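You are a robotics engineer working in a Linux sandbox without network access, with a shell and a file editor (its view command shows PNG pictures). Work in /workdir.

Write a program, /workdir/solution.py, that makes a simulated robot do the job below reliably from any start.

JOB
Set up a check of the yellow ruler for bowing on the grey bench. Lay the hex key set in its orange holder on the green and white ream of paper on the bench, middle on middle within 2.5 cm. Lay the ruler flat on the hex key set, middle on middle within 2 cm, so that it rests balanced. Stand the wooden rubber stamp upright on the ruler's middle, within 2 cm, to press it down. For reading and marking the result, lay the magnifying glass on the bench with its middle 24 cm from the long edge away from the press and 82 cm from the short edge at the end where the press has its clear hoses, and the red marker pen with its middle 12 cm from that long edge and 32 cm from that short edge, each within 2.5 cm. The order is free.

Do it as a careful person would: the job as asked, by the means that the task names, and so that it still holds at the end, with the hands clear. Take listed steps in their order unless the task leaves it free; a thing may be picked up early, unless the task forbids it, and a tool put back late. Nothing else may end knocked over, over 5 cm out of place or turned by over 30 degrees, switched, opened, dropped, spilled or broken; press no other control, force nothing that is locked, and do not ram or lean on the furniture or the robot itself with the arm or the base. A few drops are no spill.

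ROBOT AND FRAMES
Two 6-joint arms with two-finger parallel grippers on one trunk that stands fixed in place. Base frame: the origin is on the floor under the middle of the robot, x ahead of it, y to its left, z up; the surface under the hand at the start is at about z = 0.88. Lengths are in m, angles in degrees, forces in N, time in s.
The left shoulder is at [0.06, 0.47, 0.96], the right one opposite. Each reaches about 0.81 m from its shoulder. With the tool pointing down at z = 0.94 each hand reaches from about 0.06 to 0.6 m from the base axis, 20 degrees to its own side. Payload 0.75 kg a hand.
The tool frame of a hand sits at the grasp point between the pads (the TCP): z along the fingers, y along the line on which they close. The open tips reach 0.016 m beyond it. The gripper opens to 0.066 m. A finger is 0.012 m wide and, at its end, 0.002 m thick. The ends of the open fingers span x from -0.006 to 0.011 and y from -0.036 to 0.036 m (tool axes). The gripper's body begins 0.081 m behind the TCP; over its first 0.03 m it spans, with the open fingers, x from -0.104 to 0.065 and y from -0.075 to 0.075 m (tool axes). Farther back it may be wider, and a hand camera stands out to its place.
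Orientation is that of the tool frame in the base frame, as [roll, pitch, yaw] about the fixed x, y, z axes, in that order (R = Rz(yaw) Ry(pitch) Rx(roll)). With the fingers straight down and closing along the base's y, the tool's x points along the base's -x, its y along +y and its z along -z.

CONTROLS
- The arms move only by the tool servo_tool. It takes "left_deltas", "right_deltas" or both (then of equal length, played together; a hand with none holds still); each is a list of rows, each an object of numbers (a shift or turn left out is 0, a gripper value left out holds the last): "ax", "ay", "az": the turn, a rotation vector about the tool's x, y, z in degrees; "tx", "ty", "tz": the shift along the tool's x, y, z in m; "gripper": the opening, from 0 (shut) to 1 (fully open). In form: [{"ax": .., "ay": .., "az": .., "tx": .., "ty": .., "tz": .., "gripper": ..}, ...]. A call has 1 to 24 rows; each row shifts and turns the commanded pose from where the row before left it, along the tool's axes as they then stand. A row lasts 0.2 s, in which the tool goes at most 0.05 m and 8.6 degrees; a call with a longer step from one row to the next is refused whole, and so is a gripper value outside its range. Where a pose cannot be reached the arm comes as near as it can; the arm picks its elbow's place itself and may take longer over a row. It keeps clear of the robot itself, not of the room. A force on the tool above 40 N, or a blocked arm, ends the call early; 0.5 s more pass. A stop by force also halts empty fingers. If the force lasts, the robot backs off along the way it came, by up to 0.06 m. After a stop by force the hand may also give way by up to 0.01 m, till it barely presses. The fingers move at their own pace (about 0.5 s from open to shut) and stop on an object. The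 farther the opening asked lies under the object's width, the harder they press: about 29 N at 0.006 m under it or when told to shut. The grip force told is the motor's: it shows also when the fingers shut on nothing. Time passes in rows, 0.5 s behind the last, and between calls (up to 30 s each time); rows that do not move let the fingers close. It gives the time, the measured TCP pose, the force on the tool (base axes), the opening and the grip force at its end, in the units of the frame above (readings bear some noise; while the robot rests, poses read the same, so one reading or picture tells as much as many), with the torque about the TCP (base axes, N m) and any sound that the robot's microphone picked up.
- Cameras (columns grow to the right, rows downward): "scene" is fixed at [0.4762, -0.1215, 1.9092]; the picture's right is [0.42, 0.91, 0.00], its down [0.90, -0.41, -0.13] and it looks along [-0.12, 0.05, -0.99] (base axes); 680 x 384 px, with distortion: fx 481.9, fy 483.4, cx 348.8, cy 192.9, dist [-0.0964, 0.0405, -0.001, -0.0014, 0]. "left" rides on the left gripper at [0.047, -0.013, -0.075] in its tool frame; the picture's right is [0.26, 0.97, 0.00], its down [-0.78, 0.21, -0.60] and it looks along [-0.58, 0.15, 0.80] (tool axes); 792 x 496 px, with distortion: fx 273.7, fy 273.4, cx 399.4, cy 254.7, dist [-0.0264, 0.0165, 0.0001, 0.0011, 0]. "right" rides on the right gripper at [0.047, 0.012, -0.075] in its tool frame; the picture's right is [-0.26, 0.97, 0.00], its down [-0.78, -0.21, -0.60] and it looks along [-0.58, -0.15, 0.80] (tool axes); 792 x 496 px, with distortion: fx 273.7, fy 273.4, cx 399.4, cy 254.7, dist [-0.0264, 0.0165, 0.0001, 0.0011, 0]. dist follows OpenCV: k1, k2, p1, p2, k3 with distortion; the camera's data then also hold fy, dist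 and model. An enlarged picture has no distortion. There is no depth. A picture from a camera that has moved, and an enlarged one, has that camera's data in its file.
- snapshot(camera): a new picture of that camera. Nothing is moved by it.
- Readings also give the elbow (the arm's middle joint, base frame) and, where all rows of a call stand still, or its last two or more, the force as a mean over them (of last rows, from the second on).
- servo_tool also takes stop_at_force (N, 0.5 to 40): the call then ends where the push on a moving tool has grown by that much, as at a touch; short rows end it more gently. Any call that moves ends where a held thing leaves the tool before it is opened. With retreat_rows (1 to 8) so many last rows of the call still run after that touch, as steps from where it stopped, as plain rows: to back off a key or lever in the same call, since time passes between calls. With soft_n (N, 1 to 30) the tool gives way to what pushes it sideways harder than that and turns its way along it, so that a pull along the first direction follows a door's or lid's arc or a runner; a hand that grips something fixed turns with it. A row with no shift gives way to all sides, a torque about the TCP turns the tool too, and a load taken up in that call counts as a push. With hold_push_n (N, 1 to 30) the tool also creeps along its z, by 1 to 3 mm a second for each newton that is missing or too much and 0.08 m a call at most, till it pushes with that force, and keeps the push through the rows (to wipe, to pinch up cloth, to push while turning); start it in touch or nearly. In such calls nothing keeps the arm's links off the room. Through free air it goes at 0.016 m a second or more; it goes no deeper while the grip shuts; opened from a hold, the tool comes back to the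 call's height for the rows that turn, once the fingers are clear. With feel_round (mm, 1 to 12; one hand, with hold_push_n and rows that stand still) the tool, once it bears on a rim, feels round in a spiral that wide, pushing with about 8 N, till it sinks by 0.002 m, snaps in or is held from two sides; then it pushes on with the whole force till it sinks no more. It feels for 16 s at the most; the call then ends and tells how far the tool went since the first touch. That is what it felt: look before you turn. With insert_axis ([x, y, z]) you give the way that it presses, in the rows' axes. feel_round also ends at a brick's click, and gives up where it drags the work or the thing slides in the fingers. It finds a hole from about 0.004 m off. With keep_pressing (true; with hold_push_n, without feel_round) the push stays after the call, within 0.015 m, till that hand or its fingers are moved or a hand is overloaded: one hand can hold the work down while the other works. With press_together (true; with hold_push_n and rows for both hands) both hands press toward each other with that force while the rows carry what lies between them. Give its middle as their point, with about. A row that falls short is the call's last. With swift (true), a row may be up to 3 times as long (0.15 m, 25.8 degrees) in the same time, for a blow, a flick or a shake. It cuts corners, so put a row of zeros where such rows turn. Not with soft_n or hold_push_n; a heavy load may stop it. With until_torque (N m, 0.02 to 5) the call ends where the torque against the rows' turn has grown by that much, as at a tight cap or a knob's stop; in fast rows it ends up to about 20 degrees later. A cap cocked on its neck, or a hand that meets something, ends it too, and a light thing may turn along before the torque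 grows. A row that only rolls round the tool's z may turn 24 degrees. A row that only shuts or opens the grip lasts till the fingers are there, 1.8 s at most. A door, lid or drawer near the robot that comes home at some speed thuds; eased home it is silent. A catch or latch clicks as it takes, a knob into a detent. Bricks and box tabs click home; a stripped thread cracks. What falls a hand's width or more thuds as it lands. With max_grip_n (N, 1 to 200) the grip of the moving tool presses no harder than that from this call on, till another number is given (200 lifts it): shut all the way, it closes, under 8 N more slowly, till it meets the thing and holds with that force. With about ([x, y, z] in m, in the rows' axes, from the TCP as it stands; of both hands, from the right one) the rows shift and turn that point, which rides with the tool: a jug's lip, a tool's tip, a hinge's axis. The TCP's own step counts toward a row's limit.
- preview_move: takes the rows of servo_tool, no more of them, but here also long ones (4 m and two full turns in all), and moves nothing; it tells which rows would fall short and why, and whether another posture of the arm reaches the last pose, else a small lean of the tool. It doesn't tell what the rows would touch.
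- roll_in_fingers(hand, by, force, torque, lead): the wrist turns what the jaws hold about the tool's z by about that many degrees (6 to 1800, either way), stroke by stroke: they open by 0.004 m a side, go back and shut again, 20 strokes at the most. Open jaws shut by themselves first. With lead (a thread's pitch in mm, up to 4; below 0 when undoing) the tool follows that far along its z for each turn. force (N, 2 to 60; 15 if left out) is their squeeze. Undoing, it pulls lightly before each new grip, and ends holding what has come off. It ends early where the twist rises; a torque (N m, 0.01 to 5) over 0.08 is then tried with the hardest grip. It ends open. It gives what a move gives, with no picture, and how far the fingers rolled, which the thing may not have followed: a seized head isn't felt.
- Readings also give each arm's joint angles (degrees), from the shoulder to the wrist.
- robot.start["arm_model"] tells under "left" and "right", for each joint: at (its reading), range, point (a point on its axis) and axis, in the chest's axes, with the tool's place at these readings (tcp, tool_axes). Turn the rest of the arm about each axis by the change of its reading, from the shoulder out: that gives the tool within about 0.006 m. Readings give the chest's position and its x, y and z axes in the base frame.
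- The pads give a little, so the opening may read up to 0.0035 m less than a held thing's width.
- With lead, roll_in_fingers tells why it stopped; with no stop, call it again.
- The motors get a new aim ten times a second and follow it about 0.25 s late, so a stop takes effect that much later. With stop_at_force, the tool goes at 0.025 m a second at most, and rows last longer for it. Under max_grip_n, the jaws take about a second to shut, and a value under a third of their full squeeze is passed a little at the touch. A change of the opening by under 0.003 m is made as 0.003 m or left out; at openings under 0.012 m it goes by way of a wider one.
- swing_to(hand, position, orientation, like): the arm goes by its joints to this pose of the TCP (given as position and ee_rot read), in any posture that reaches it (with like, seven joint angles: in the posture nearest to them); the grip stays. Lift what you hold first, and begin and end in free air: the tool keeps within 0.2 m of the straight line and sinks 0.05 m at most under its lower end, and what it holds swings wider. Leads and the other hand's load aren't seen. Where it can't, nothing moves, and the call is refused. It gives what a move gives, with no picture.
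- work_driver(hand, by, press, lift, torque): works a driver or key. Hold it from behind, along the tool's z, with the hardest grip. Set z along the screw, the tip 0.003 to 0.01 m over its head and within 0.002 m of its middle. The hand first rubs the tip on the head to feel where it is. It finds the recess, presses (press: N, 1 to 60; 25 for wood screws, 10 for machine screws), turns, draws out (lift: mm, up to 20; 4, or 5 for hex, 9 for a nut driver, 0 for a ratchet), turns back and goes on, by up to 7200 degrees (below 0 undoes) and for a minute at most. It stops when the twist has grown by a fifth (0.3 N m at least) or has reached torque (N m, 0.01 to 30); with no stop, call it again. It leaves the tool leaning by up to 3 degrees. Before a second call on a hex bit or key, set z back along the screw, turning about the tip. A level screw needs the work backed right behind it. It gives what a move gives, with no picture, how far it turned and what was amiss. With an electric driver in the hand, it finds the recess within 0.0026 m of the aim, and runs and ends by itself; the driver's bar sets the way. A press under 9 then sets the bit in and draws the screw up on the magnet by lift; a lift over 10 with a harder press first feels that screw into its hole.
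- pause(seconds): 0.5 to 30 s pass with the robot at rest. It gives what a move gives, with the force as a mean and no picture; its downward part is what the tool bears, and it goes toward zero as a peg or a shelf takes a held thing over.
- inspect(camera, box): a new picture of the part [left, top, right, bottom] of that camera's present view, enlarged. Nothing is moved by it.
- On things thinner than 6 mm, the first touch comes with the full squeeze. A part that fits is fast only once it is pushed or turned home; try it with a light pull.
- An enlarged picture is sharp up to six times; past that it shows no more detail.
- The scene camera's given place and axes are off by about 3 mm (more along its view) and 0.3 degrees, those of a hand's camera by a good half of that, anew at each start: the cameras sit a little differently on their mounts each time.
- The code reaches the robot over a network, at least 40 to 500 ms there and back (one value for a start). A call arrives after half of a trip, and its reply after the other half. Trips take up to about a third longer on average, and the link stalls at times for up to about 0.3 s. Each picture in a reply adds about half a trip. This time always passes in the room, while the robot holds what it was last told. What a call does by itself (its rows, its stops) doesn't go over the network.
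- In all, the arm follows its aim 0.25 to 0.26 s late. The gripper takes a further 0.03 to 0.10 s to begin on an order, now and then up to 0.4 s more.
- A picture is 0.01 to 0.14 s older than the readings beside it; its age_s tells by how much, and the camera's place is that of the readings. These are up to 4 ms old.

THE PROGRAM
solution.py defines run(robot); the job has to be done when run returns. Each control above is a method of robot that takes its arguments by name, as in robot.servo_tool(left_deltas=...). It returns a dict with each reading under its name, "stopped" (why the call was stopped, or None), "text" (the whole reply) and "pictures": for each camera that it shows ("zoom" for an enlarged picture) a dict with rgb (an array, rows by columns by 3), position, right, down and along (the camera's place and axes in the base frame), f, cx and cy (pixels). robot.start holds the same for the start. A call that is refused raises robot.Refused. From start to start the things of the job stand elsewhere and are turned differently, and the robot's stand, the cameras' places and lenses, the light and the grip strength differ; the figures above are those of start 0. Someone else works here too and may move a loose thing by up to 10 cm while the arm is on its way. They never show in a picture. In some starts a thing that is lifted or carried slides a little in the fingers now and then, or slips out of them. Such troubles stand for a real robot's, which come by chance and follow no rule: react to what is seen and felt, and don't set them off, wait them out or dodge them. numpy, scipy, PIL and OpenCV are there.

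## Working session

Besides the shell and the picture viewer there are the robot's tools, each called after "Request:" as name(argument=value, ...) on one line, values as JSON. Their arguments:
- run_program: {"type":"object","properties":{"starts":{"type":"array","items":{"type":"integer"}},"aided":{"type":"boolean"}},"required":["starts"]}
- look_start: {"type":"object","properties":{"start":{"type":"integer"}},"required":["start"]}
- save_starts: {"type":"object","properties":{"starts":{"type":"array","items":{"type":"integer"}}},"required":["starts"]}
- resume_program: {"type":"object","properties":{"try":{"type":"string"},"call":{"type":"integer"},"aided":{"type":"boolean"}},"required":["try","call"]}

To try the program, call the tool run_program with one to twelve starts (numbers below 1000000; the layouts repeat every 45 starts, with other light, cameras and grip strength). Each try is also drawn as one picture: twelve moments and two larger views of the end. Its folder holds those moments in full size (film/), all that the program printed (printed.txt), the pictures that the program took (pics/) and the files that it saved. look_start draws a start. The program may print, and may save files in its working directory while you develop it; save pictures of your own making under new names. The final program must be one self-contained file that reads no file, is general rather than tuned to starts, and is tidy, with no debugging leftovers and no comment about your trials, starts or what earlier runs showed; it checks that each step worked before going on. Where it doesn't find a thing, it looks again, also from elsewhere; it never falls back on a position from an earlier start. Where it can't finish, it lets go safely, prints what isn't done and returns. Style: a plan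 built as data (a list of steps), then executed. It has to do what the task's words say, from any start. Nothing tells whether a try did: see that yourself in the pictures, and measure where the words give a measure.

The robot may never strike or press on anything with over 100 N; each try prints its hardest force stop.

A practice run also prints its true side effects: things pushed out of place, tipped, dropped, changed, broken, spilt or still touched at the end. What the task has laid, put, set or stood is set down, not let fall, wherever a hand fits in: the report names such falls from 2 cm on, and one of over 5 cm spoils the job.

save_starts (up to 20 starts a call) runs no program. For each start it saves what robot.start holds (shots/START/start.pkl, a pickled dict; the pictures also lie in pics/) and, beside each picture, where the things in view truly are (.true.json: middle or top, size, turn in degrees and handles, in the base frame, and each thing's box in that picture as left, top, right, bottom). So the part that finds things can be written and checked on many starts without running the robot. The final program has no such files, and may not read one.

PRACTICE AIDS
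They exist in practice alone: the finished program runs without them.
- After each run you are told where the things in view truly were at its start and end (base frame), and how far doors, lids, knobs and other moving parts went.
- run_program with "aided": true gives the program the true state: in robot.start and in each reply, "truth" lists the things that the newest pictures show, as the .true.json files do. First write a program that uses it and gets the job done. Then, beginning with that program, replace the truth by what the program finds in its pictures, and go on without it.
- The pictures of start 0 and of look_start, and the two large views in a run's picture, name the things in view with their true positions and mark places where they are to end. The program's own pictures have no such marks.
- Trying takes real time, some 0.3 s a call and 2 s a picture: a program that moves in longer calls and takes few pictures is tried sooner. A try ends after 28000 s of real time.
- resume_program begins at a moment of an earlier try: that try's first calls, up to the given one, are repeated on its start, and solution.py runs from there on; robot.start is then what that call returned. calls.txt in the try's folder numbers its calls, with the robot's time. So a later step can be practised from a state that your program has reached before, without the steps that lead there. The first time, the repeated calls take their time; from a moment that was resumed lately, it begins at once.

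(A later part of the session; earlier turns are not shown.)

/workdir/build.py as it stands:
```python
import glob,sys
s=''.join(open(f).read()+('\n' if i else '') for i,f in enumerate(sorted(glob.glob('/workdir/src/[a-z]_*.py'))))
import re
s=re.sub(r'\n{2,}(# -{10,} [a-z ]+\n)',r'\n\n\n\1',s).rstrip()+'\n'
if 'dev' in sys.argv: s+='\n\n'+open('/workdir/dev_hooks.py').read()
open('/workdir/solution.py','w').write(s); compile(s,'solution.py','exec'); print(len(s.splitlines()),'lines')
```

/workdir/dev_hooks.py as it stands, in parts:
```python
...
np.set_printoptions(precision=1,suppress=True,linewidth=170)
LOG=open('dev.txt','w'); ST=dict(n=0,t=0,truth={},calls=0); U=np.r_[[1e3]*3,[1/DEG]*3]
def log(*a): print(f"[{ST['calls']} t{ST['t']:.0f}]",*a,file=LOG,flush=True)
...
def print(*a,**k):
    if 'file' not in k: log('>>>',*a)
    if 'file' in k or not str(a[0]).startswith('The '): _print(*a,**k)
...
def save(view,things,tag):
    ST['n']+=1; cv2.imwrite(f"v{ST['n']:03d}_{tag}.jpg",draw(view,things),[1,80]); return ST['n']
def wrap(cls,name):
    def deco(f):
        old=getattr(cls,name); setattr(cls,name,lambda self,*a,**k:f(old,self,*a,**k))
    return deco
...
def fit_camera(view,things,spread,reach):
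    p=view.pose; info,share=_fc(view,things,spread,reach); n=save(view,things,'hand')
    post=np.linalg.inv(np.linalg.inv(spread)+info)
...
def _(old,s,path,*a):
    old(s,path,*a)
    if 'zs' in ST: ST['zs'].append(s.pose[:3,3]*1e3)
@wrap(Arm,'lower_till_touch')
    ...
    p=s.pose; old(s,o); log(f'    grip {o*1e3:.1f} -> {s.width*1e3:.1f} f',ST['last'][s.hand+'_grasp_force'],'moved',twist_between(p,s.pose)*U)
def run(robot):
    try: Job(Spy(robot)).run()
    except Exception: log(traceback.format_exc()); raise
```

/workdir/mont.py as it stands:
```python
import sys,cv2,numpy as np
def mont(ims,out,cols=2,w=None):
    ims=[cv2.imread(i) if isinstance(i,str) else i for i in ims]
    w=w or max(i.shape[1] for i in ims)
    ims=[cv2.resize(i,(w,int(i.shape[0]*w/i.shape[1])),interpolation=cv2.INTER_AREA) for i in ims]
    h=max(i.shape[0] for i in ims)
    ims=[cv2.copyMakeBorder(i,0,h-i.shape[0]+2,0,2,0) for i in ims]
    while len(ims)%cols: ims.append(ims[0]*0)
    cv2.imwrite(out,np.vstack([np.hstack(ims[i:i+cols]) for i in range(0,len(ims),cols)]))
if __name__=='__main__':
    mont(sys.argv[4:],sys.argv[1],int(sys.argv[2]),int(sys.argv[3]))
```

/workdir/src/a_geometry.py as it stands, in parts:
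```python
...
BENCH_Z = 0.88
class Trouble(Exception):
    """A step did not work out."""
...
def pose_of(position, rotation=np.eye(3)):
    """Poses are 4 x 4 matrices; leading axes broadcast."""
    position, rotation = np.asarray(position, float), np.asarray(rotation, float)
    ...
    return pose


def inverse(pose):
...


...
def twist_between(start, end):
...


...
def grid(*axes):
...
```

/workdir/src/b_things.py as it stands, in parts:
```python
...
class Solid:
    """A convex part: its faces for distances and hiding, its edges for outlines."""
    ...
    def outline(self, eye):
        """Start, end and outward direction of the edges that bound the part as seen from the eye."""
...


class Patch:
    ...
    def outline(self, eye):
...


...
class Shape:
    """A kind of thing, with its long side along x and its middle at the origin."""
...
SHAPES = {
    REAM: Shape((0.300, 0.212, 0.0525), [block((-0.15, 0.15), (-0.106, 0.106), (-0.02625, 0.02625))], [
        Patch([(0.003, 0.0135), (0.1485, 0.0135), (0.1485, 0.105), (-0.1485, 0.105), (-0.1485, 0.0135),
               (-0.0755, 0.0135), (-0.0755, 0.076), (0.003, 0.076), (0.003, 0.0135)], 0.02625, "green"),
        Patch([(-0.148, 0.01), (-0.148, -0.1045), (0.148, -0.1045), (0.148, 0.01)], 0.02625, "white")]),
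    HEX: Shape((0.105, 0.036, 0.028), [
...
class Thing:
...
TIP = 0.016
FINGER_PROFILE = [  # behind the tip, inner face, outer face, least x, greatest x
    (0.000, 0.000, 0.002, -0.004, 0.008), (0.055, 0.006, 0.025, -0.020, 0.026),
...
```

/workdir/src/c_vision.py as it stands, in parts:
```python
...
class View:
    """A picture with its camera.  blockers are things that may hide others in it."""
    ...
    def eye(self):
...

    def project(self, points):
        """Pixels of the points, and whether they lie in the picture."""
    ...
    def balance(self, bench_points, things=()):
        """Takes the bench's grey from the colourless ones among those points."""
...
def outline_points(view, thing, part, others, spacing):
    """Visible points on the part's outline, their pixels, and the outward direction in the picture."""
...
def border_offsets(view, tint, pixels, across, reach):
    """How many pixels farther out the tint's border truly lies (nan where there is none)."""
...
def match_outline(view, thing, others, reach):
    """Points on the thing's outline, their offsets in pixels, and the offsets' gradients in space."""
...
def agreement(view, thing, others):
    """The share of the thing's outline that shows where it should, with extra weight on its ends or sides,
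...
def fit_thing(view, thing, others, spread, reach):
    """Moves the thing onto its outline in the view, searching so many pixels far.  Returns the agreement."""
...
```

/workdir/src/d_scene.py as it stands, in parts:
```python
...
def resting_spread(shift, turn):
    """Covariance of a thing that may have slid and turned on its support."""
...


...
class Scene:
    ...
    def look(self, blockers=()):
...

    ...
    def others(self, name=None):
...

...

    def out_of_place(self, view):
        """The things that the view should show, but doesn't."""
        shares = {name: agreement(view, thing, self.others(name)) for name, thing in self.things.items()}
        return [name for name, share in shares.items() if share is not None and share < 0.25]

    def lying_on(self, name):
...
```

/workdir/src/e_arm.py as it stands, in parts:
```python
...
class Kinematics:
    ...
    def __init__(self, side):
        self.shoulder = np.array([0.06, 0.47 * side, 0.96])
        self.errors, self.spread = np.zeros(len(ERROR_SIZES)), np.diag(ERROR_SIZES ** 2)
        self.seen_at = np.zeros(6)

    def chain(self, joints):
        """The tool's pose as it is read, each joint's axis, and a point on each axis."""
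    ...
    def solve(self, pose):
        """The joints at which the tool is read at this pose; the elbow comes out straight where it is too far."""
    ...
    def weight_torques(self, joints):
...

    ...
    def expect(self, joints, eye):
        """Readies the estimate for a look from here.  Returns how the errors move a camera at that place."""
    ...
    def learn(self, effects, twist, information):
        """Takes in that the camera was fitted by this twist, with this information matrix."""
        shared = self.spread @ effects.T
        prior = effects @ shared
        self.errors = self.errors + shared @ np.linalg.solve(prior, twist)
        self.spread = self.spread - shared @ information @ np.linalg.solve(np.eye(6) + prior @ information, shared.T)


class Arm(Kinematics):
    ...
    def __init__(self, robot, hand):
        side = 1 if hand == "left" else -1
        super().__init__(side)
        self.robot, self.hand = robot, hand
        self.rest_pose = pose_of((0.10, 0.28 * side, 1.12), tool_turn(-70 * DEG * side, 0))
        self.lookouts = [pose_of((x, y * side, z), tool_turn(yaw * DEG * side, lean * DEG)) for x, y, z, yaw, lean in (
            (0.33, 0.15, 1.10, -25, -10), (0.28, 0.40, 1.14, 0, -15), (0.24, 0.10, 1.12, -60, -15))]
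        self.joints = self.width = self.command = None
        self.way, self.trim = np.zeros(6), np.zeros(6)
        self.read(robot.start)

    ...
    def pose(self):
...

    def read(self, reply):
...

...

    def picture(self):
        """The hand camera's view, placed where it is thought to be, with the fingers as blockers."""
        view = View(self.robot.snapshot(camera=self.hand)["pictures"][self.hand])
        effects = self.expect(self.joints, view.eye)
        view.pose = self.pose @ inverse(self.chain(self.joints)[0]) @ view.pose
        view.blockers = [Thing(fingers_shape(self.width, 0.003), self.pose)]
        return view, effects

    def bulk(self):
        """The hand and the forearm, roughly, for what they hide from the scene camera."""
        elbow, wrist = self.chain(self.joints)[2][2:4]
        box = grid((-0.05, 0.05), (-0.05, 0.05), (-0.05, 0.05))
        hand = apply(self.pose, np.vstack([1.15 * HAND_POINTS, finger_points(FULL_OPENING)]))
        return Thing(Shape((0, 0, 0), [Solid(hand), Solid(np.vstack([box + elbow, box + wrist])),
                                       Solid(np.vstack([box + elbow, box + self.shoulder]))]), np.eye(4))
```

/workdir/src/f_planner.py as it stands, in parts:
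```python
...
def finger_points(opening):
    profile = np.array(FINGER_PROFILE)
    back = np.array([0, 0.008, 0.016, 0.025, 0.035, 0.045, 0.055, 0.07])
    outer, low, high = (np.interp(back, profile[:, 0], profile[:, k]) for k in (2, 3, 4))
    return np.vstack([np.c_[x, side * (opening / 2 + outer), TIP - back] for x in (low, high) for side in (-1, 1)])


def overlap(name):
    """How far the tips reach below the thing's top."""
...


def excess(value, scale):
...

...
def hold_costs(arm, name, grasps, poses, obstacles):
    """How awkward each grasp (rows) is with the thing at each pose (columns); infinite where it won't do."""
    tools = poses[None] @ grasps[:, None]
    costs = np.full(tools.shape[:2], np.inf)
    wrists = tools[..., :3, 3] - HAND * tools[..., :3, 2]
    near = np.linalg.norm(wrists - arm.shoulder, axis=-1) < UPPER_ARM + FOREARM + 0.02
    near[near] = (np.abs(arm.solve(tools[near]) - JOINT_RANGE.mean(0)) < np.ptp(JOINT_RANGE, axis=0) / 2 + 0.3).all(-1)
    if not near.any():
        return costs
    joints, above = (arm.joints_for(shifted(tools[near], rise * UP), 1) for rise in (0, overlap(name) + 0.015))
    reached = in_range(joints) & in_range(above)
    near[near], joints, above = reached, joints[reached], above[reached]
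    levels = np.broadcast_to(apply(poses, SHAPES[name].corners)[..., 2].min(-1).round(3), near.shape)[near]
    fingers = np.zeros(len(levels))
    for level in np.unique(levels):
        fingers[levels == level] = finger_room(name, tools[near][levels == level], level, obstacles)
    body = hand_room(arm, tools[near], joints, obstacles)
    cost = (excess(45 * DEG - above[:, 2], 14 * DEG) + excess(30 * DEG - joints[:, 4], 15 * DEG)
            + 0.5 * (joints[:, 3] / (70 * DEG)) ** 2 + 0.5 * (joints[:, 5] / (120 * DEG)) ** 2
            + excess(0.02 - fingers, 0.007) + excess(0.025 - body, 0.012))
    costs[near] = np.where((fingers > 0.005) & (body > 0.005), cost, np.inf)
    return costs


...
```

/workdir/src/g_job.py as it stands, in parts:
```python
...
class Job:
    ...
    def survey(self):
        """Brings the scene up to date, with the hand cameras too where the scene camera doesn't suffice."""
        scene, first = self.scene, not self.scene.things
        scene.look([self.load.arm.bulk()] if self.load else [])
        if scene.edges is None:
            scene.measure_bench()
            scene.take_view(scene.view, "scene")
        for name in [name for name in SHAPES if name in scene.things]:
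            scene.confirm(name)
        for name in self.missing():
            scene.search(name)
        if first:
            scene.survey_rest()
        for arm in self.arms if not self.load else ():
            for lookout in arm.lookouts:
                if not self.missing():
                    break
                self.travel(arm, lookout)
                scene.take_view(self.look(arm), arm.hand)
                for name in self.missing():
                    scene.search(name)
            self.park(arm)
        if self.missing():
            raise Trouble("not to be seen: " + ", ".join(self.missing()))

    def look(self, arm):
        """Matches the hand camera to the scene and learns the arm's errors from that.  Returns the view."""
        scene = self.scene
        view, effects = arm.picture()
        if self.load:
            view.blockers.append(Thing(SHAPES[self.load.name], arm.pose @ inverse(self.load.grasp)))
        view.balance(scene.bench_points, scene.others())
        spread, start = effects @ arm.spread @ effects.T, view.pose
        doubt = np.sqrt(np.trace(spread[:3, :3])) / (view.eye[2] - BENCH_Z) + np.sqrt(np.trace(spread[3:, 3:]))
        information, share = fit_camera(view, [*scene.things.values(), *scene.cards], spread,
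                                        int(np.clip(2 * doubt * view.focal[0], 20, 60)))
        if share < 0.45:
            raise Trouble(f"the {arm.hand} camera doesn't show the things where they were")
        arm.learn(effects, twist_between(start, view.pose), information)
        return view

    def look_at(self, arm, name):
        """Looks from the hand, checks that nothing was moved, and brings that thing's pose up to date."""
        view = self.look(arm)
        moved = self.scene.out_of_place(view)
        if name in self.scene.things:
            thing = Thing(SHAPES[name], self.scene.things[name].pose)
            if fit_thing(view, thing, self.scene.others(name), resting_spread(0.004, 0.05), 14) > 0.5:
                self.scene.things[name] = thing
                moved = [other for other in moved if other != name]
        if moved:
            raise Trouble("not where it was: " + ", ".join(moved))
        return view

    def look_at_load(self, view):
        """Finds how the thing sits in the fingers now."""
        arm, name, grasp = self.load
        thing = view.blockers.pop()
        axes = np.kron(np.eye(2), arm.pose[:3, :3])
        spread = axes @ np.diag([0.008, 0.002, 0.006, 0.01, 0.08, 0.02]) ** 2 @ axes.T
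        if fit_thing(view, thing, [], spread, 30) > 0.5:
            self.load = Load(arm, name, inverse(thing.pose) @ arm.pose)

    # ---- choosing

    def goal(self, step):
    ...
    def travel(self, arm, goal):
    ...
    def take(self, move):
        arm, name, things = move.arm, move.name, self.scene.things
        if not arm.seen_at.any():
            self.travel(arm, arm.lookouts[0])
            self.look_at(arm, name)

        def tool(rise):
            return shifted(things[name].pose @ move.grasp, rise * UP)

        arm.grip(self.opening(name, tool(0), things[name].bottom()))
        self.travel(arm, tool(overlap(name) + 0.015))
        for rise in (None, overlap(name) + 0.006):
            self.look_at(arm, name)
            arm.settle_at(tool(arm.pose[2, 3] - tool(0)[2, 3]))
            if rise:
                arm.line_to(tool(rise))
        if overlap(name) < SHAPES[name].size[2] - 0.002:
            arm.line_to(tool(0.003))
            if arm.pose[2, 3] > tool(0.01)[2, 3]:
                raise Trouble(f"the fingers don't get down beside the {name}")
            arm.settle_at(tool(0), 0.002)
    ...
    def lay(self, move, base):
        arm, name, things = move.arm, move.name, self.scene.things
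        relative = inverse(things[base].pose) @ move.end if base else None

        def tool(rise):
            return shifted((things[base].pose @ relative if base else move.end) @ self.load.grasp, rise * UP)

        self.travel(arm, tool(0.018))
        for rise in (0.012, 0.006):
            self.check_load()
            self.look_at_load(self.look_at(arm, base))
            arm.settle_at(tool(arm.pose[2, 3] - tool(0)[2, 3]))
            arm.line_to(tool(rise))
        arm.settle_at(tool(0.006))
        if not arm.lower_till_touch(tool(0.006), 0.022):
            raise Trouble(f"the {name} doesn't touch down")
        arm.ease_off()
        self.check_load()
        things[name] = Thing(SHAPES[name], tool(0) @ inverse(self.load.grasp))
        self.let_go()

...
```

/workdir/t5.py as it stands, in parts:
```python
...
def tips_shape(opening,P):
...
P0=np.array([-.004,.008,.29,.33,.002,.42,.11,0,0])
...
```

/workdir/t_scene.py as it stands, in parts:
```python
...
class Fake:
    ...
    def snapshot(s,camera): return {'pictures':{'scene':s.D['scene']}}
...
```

View /workdir/pics/a.png

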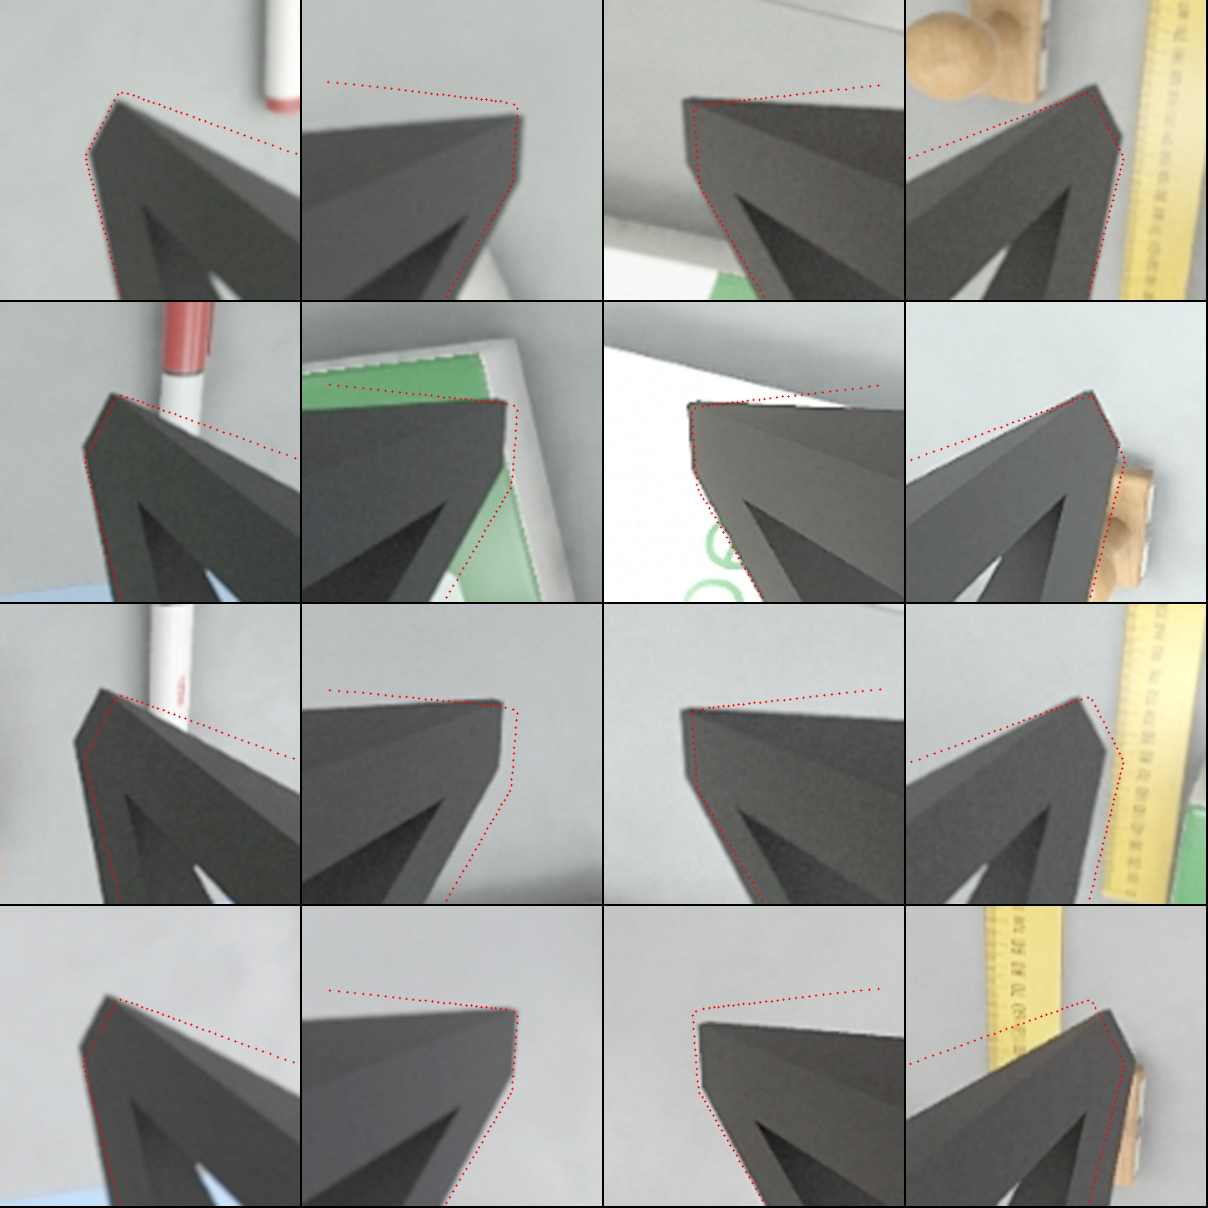

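```bash
cd /workdir && cat > t6.py <<'E'
from t5 import *
from scipy.optimize import least_squares
P=P0.copy(); P[4]=.001; P[5]=.3; sh=np.zeros((len(V),3))
def pts(P,w,v,d):
    t=Thing(tips_shape(w,P),pose_of(d)); return match_outline(v,t,[],R)
for R in (16,10,6,4,4):
    data=[]
    for (s,h,w,v),d in zip(V,sh):
        t=Thing(tips_shape(w,P),pose_of(d)); f=[]
        for part in t.shape.seen:
            p,px,ac=outline_points(v,t,part,[],.001); off=border_offsets(v,'dark',px,ac,R); ok=np.isfinite(off); f.append((px+off[:,None]*ac)[ok])
        data.append(f)
    def dist(poly,u):
        a,b=poly; ab=b-a; t=np.clip(((u[:,None]-a)*ab).sum(-1)/(ab*ab).sum(-1),0,1); return np.linalg.norm(u[:,None]-a-t[...,None]*ab,axis=-1).min(1)
    def res(x):
        Q=P.copy(); Q[[0,1,2,3,4,5,6,8]]=x[:8]*SC; S=x[8:].reshape(-1,3)*1e-3; out=[S.ravel()/.0017*3,(Q-P0)/[.003,.003,.1,.1,.002,.2,.1,1,.002]]
        for (s,h,w,v),d,f in zip(V,S,data):
            shp=tips_shape(w,Q)
            for part,u in zip(shp.seen,f):
                a,b,_=part.outline(v.eye-d); out.append(dist((v.project(a+d)[0],v.project(b+d)[0]),u))
        return np.concatenate(out)
    SC=np.array([1e-3,1e-3,.1,.1,1e-3,.1,.1,1e-3])
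    x=np.r_[P[[0,1,2,3,4,5,6,8]]/SC,sh.ravel()*1e3]
    # alternate: shape, then shifts
    o=least_squares(lambda y:res(np.r_[y,x[8:]]),x[:8],loss='soft_l1',diff_step=1e-2,max_nfev=6); x[:8]=o.x; P[[0,1,2,3,4,5,6,8]]=x[:8]*SC
    ag=[]
    for i,(s,h,w,v) in enumerate(V):
        t=Thing(tips_shape(w,P),np.eye(4)); ag.append(fit_thing(v,t,[],np.diag([.0017]*3+[0]*3)**2,16)); sh[i]=t.pose[:3,3]
    print(R,P*1e3,np.abs(o.fun).mean(),sh.mean(0)*1e3,sh.std(0)*1e3,np.round(ag,2),flush=True)
print((sh*1e3).round(1).tolist())
E
timeout 550 python3 t6.py
```

```text
16 [ -1.791   8.432 351.597 265.604   3.436 198.045  92.711   0.     -0.135] 2.6782456831097377 [-0.199 -0.545 -0.087] [1.019 0.961 0.672] [1.   1.   1.   0.98 1.   1.   1.   1.   1.   1.   1.   1.   1.   1.   1.   0.64]
10 [ -1.008   8.623 368.264 198.308   2.621 440.663 103.386   0.     -0.378] 0.4977180010387714 [-0.202 -0.566 -0.01 ] [1.063 0.972 0.746] [1.   1.   1.   1.   1.   1.   1.   1.   1.   1.   0.98 1.   1.   1.   0.98 0.88]
6 [ -0.977   8.606 365.951 193.93    2.578 456.841 101.93    0.     -0.368] 0.4098073357349443 [-0.2   -0.569  0.032] [1.068 0.972 0.746] [1.   1.   1.   1.   1.   1.   1.   1.   1.   1.   0.98 1.   1.   1.   0.98 0.9 ]
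4 [ -0.976   8.595 365.516 193.45    2.576 456.801 101.865   0.     -0.365] 0.3842150599069482 [-0.189 -0.572  0.043] [1.074 0.972 0.749] [1.   1.   1.   1.   1.   1.   1.   1.   1.   1.   0.98 1.   1.   1.   0.98 0.95]
4 [ -0.975   8.592 365.494 193.198   2.575 456.742 101.828   0.     -0.364] 0.3876656820097359 [-0.185 -0.572  0.048] [1.075 0.972 0.749] [1.   1.   1.   1.   1.   1.   1.   1.   1.   1.   0.98 1.   1.   1.   0.98 0.93]
[[-2.1, 0.5, -0.2], [-0.4, -0.3, 1.8], [-0.2, -1.5, -0.6], [0.0, -0.1, 0.4], [-0.5, -2.4, 0.5], [0.3, -1.5, -0.7], [-1.0, -0.9, 1.0], [-3.0, 1.2, 0.5], [0.6, 0.6, 0.2], [0.4, -0.3, -1.4], [0.7, -0.7, -0.3], [-0.6, -0.7, -0.4], [0.8, -1.3, -0.3], [0.3, 0.8, 0.8], [0.4, -1.7, -0.3], [1.4, -0.8, -0.4]]
```

```bash
cd /workdir && python3 - <<'E'
p='src/b_things.py'; s=open(p).read()
a=s.index('FINGER_PROFILE = [')
s=s[:a]+'''# Sections of a finger: how far behind the tip, inner face, outer face, least x, greatest x.
FINGER_BULK = [(0.000, 0.000, 0.002, -0.004, 0.008), (0.055, 0.006, 0.025, -0.020, 0.026),
               (0.070, 0.008, 0.028, -0.024, 0.032), (0.097, 0.008, 0.028, -0.020, 0.022)]
FINGER_AS_SEEN = [(0.000, -0.0004, 0.0022, -0.001, 0.0086), (0.025, 0.0022, 0.0136, -0.0101, 0.0134),
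                  (0.070, 0.0068, 0.0342, -0.0266, 0.0221)]


def fingers(sections, opening, margin=0.0, tint=None):
    """That part of both fingers in the tool frame, grown by the margin."""
    corners = np.vstack([
        grid((low - margin, high + margin), (inner - margin, outer + margin), [TIP - back + margin * (back == 0)])
        for back, inner, outer, low, high in sections]) + (0, opening / 2, 0)
    return [Solid(corners, tint), Solid(corners * (1, -1, 1), tint)]
'''
open(p,'w').write(s)
p='src/f_planner.py'; s=open(p).read()
s=s.replace('FINGER_PROFILE','FINGER_BULK')
s=s.replace('''    fingers = np.zeros(len(levels))''','''    beside = np.zeros(len(levels))''').replace("fingers[levels == level] =","beside[levels == level] =").replace("excess(0.02 - fingers,","excess(0.02 - beside,").replace("(fingers > 0.005)","(beside > 0.005)")
open(p,'w').write(s)
p='src/e_arm.py'; s=open(p).read()
s=s.replace("self.joints = self.width = self.command = None","self.joints = self.width = self.command = self.mount = None")
a=s.index('    def picture'); b=s.index('    def bulk')
s=s[:a]+'''    def picture(self):
        """The hand camera's view, placed where it is thought to be, with the fingers as blockers."""
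        view = View(self.robot.snapshot(camera=self.hand)["pictures"][self.hand])
        if self.mount is None:
            view.pose = inverse(self.chain(self.joints)[0]) @ view.pose
            self.mount = self.measure_mount(view)
        view.pose = self.pose @ self.mount
        view.blockers = [Thing(Shape((0, 0, 0), fingers(FINGER_BULK, self.width, 0.003)), self.pose)]
        return view

    def measure_mount(self, view):
        """The camera's true pose on the hand, from how it sees the fingertips; the view is in the tool frame."""
        view.grey = np.full(3, np.percentile(view.image.mean(-1), 65))
        tips = Thing(Shape((0.1, 0, 0), fingers(FINGER_AS_SEEN[:2], self.width, tint="dark")
                           + fingers(FINGER_AS_SEEN[1:], self.width)), np.eye(4))
        share = fit_thing(view, tips, [], np.diag([0.0017] * 3 + [0] * 3) ** 2, 16)
        return inverse(tips.pose) @ view.pose if share > 0.6 else view.pose

'''+s[b:]
open(p,'w').write(s)

p='src/c_vision.py'; s=open(p).read()
open(p,'w').write(s)

p='src/d_scene.py'; s=open(p).read()
s=s.replace('''    def out_of_place(self, view):
        """The things that the view should show, but doesn't."""
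        shares = {name: agreement(view, thing, self.others(name)) for name, thing in self.things.items()}
        return [name for name, share in shares.items() if share is not None and share < 0.25]
''','''    def out_of_place(self):
        """The things that the view should show, but doesn't."""
        shares = {name: agreement(self.view, thing, self.others(name)) for name, thing in self.things.items()}
        return [name for name, share in shares.items() if share is not None and share < 0.35]
''')
open(p,'w').write(s)

p='src/g_job.py'; s=open(p).read()
a=s.index('    def look(self, arm)'); b=s.index('    def look_at_load')
s=s[:a]+'''    def look(self, arm):
        """Matches the hand camera to the scene, where it shows enough of it, and learns the arm's errors
        from that.  Returns the view."""
        scene, view = self.scene, arm.picture()
        if self.load:
            view.blockers.append(Thing(SHAPES[self.load.name], arm.pose @ inverse(self.load.grasp)))
        view.balance(scene.bench_points, scene.others())
        effects = arm.expect(arm.joints, view.eye)
        spread, start, blockers = effects @ arm.spread @ effects.T, view.pose, view.blockers
        doubt = np.sqrt(np.trace(spread[:3, :3])) / (view.eye[2] - BENCH_Z) + np.sqrt(np.trace(spread[3:, 3:]))
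        information, share = fit_camera(view, [*scene.things.values(), *scene.cards], spread,
                                        int(np.clip(2 * doubt * view.focal[0], 20, 60)))
        if share > (0.4 if arm.calibrated else 0.65):
            arm.learn(effects, twist_between(start, view.pose), information)
        else:
            view.pose, view.blockers = start, blockers
        return view

    def calibrate(self, arm):
        for lookout in arm.lookouts:
            if not arm.calibrated:
                self.travel(arm, lookout)
                self.look(arm)
        if not arm.calibrated:
            raise Trouble(f"the {arm.hand} camera doesn't show the things where they were")

    def look_at(self, arm, name):
        """Looks from the hand, and brings that thing's pose up to date.  Returns the view."""
        view, scene = self.look(arm), self.scene
        if name and agreement(view, scene.things[name], scene.others(name)) is not None:
            thing = Thing(SHAPES[name], scene.things[name].pose)
            if fit_thing(view, thing, scene.others(name), resting_spread(0.004, 0.05), 14) < 0.4:
                raise Trouble(f"the {name} is not where it was")
            scene.things[name] = thing
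        return view

    def check_scene(self, arm):
        self.scene.look(self.blockers(arm))
        moved = self.scene.out_of_place()
        if moved:
            raise Trouble("not where it was: " + ", ".join(moved))

    def blockers(self, arm):
        held = [Thing(SHAPES[self.load.name], arm.pose @ inverse(self.load.grasp))] if self.load else []
        return [arm.bulk(), *held]

'''+s[b:]
s=s.replace("scene.look([self.load.arm.bulk()] if self.load else [])","scene.look(self.blockers(self.load.arm) if self.load else [])")
s=s.replace('''        if not arm.seen_at.any():
            self.travel(arm, arm.lookouts[0])
            self.look_at(arm, name)
''','''        self.calibrate(arm)
''')
s=s.replace('''        self.travel(arm, tool(overlap(name) + 0.015))
''','''        self.travel(arm, tool(overlap(name) + 0.015))
        self.check_scene(arm)
''')
s=s.replace('''        self.travel(arm, tool(0.018))
''','''        self.travel(arm, tool(0.018))
        self.check_scene(arm)
''')
open(p,'w').write(s)
p='src/e_arm.py'; s=open(p).read()
s=s.replace("        self.seen_at = np.zeros(6)\n","        self.seen_at, self.calibrated = np.zeros(6), False\n")
s=s.replace("prior @ information, shared.T)\n","prior @ information, shared.T)\n        self.calibrated = True\n")
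open(p,'w').write(s)

p='dev_hooks.py'; s=open(p).read()
s=s.replace('''    old(s,path,*a)
    if 'zs' ''','''    b=s.joints
    try: old(s,path,*a)
    finally: LAG.append(dict(hand=s.hand,before=b,path=np.array(path),after=s.joints,cmd=s.solve(s.command),way=s.way,trim=s.trim,g=s.weight_torques(s.joints),touch='zs' in ST,call=ST['calls'],width=s.width))
    if 'zs' ''')
s=s.replace("LOG=open","LAG=[]; LOG=open")
s=s.replace("    except Exception: log(traceback.format_exc()); raise","    except Exception: log(traceback.format_exc()); raise\n    finally: pickle.dump(LAG,open('lag.pkl','wb'))")
s=s.replace("def run(robot):","""@wrap(Job,'check_scene')
def _(old,s,arm):
    try: old(s,arm)
    finally:
        v=s.scene.view; n=save(v,list(s.scene.things.values()),'check')
        log(f'    check v{n}',{k[:3]:round(float(a),2) for k,t in s.scene.things.items() if (a:=agreement(v,t,s.scene.others(k))) is not None})
@wrap(Arm,'measure_mount')
def _(old,s,view):
    m=old(s,view); log('    mount',(m-view.pose)[:3,3]*1e3); return m
def run(robot):""")
open(p,'w').write(s)
E
python3 build.py dev
```

```text
1505 lines
```

Request:
run_program(starts=[2,1,24,33])

```text
start 2: the program ran to its end; ended at 781 s after 550 calls; force stops 0; side effects: none; picture: runs/013_start2/film.png
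truly, at the start (base frame, m): hex key set middle [0.441, 0.22, 0.894], turned -180.0 degrees; ream of paper middle [0.505, -0.04, 0.906], turned 171.0 degrees; ruler middle [0.366, -0.258, 0.881], turned -180.0 degrees; rubber stamp middle [0.532, -0.205, 0.919], turned -180.0 degrees; magnifying glass middle [0.367, -0.45, 0.889], turned -180.0 degrees; layout bench top [0.62, -0.33, 0.88], turned -180.0 degrees; marker pen middle [0.447, 0.316, 0.889], turned -180.0 degrees
truly, at the end (base frame, m): hex key set middle [0.501, -0.035, 0.946], turned 129.0 degrees; ream of paper middle [0.505, -0.04, 0.906], turned 171.0 degrees; ruler middle [0.502, -0.036, 0.962], turned -139.0 degrees; rubber stamp middle [0.504, -0.033, 1.002], turned -150.0 degrees; magnifying glass middle [0.501, -0.35, 0.889], turned -140.0 degrees; layout bench top [0.62, -0.33, 0.88], turned -180.0 degrees; marker pen middle [0.39, 0.152, 0.889], turned 141.0 degrees
truly, parts that move: air blast knob turns from -120 (shut) to 120 (open) degrees: 0 at the start, 0 to 0 on the way, 0 at the end
Trouble: the marker pen is not where it was.
Trouble: the marker pen is not where it was.
Trouble: the marker pen is not where it was.
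Trouble: the marker pen is not where it was.
Trouble: the marker pen is not where it was.
Trouble: the marker pen is not where it was.
Trouble: the marker pen is not where it was.
Trouble: the marker pen is not where it was.
Trouble: the marker pen is not where it was.
Trouble: the marker pen is not where it was.
Trouble: the marker pen is not where it was.
Trouble: the marker pen is not where it was.
Trouble: the marker pen is not where it was.
Trouble: the marker pen is not where it was.
Trouble: the marker pen is not where it was.
Trouble: the marker pen is not where it was.
Trouble: the marker pen is not where it was.
Trouble: the magnifying glass is not where it was.
All is done.

start 1: the program ran to its end; ended at 620 s after 373 calls; force stops 0; side effects: none; picture: runs/013_start1/film.png
truly, at the start (base frame, m): hex key set middle [0.353, 0.247, 0.894], turned -180.0 degrees; ream of paper middle [0.52, 0.04, 0.906], turned 180.0 degrees; ruler middle [0.373, -0.159, 0.881], turned -180.0 degrees; rubber stamp middle [0.44, -0.241, 0.919], turned -180.0 degrees; magnifying glass middle [0.375, -0.386, 0.889], turned -180.0 degrees; layout bench top [0.62, -0.28, 0.88], turned -180.0 degrees; marker pen middle [0.465, 0.388, 0.889], turned -180.0 degrees; finished work tray middle [0.665, -0.445, 0.895], turned -90.0 degrees; gold flower proof card middle [0.665, -0.445, 0.884], its own corners [[0.56, -0.297, 0.884], [0.56, -0.594, 0.884], [0.77, -0.594, 0.884], [0.77, -0.297, 0.884]], 100% lying open
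truly, at the end (base frame, m): hex key set middle [0.52, 0.04, 0.946], turned 140.0 degrees; ream of paper middle [0.52, 0.04, 0.906], turned 180.0 degrees; ruler middle [0.373, -0.159, 0.881], turned -180.0 degrees; rubber stamp middle [0.44, -0.241, 0.919], turned -180.0 degrees; magnifying glass middle [0.375, -0.386, 0.889], turned -180.0 degrees; layout bench top [0.62, -0.28, 0.88], turned -180.0 degrees; marker pen middle [0.465, 0.388, 0.889], turned -180.0 degrees; blank blue card middle [0.67, 0.245, 0.88], its own corners [[0.57, 0.397, 0.88], [0.56, 0.1, 0.88], [0.77, 0.093, 0.88], [0.78, 0.39, 0.88]], 100% lying open; spray bottle middle [0.87, 0.455, 1.015], turned -90.0 degrees
truly, parts that move: air blast knob turns from -120 (shut) to 120 (open) degrees: 0 at the start, 0 to 0 on the way, 0 at the end
Trouble: not where it was: hex key set.
Trouble: not where it was: hex key set.
Trouble: not where it was: hex key set.
Trouble: not where it was: hex key set.
Trouble: not where it was: hex key set.
Trouble: not where it was: hex key set.
Trouble: not where it was: hex key set.
Trouble: not where it was: hex key set.
Trouble: not where it was: hex key set.
Trouble: not where it was: hex key set.
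Trouble: not where it was: hex key set.
Trouble: the marker pen is not where it was.
Trouble: not where it was: hex key set.
Trouble: not where it was: hex key set.
Trouble: not where it was: hex key set.
Trouble: not where it was: hex key set.
Trouble: not where it was: hex key set.
Trouble: not where it was: hex key set.
Trouble: not where it was: hex key set.
Trouble: not where it was: hex key set.
Trouble: not where it was: hex key set.
Trouble: not where it was: hex key set.
Trouble: not where it was: hex key set.
Not done: marker pen, ruler, rubber stamp, magnifying glass.

start 24: the program ran to its end; ended at 324 s after 288 calls; force stops 1, the hardest at 50 N; side effects: ruler doesn't lie flat; picture: runs/013_start24/film.png
truly, at the start (base frame, m): hex key set middle [0.397, 0.187, 0.894], turned -180.0 degrees; ream of paper middle [0.497, 0.021, 0.906], turned 179.0 degrees; ruler middle [0.401, -0.109, 0.881], turned -180.0 degrees; rubber stamp middle [0.477, -0.197, 0.919], turned -180.0 degrees; magnifying glass middle [0.373, -0.358, 0.889], turned -180.0 degrees; layout bench top [0.62, -0.28, 0.88], turned -180.0 degrees; marker pen middle [0.386, 0.405, 0.889], turned -180.0 degrees
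truly, at the end (base frame, m): hex key set middle [0.492, 0.016, 0.946], turned 131.0 degrees; ream of paper middle [0.49, 0.017, 0.906], turned 179.0 degrees; ruler middle [0.451, -0.032, 0.952], turned -130.0 degrees; rubber stamp middle [0.477, -0.197, 0.919], turned -180.0 degrees; magnifying glass middle [0.504, -0.301, 0.889], turned -140.0 degrees; layout bench top [0.62, -0.28, 0.88], turned -180.0 degrees; marker pen middle [0.391, 0.201, 0.889], turned 141.0 degrees; blank blue card middle [0.665, 0.241, 0.88], its own corners [[0.566, 0.393, 0.88], [0.555, 0.097, 0.88], [0.765, 0.089, 0.88], [0.776, 0.385, 0.88]], 100% lying open; finished work tray middle [0.665, -0.445, 0.895], turned -90.0 degrees; gold flower proof card middle [0.665, -0.445, 0.884], its own corners [[0.56, -0.297, 0.884], [0.56, -0.594, 0.884], [0.77, -0.594, 0.884], [0.77, -0.297, 0.884]], 100% lying open
truly, parts that move: air blast knob turns from -120 (shut) to 120 (open) degrees: 0 at the start, 0 to 0 on the way, 0 at the end
Trouble: the magnifying glass is not where it was.
Trouble: the ruler doesn't touch down.
Trouble: the ruler doesn't touch down.
Trouble: the right arm stopped: stopped in row 3 (right hand): the force on the tool passed its limit at 50 N (the readings are from after the stop); the commanded pose is now the measured one.
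Trouble: there is no free way for the right hand.
Trouble: there is no free way for the right hand.
Trouble: there is no free way for the right hand.
Trouble: there is no free way for the right hand.
Trouble: there is no free way for the right hand.
Trouble: there is no free way for the right hand.
Trouble: there is no free way for the right hand.
Trouble: there is no free way for the right hand.
Trouble: there is no free way for the right hand.
Trouble: there is no free way for the right hand.
Trouble: there is no free way for the right hand.
Trouble: there is no free way for the right hand.
Trouble: there is no free way for the right hand.
Trouble: there is no free way for the right hand.
Trouble: there is no free way for the right hand.
Trouble: there is no free way for the right hand.
Trouble: there is no free way for the right hand.
Not done: rubber stamp.

start 33: the program ran to its end; ended at 499 s after 303 calls; force stops 0; side effects: none; picture: runs/013_start33/film.png
truly, at the start (base frame, m): hex key set middle [0.436, 0.251, 0.894], turned -180.0 degrees; ream of paper middle [0.52, 0.04, 0.906], turned 180.0 degrees; ruler middle [0.475, -0.101, 0.881], turned -180.0 degrees; rubber stamp middle [0.619, -0.251, 0.919], turned -180.0 degrees; magnifying glass middle [0.428, -0.455, 0.889], turned -180.0 degrees; layout bench top [0.62, -0.28, 0.88], turned -180.0 degrees; marker pen middle [0.483, 0.454, 0.889], turned -180.0 degrees; blank blue card middle [0.67, 0.245, 0.88], its own corners [[0.57, 0.397, 0.88], [0.56, 0.1, 0.88], [0.77, 0.093, 0.88], [0.78, 0.39, 0.88]], 100% lying open; finished work tray middle [0.665, -0.445, 0.895], turned -90.0 degrees; gold flower proof card middle [0.665, -0.445, 0.884], its own corners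 [[0.56, -0.297, 0.884], [0.56, -0.594, 0.884], [0.77, -0.594, 0.884], [0.77, -0.297, 0.884]], 100% lying open
truly, at the end (base frame, m): hex key set middle [0.519, 0.039, 0.946], turned 139.0 degrees; ream of paper middle [0.52, 0.04, 0.906], turned 180.0 degrees; ruler middle [0.517, 0.037, 0.962], turned -130.0 degrees; rubber stamp middle [0.516, 0.037, 1.002], turned -130.0 degrees; magnifying glass middle [0.505, -0.302, 0.889], turned -110.0 degrees; layout bench top [0.62, -0.28, 0.88], turned -180.0 degrees; marker pen middle [0.388, 0.198, 0.889], turned 180.0 degrees
truly, parts that move: air blast knob turns from -120 (shut) to 120 (open) degrees: 0 at the start, 0 to 0 on the way, 0 at the end
Trouble: the ruler doesn't touch down.
All is done.
```

```bash
cd /workdir && ls && wc -l src/*.py
```

```text
body.py
build.py
cal.pkl
cal1.py
cal2.py
col.py
dev_hooks.py
kin.py
lib.py
meas.py
mont.py
p0.txt
p1.txt
pics
prof.py
runs
shots
solution.py
src
start0
t2.py
t3.py
t4.py
t5.py
t6.py
t_plan.py
t_scene.py
tools_view.py
   88 src/a_geometry.py
  154 src/b_things.py
  198 src/c_vision.py
  223 src/d_scene.py
  218 src/e_arm.py
  155 src/f_planner.py
  359 src/g_job.py
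 1395 total
```

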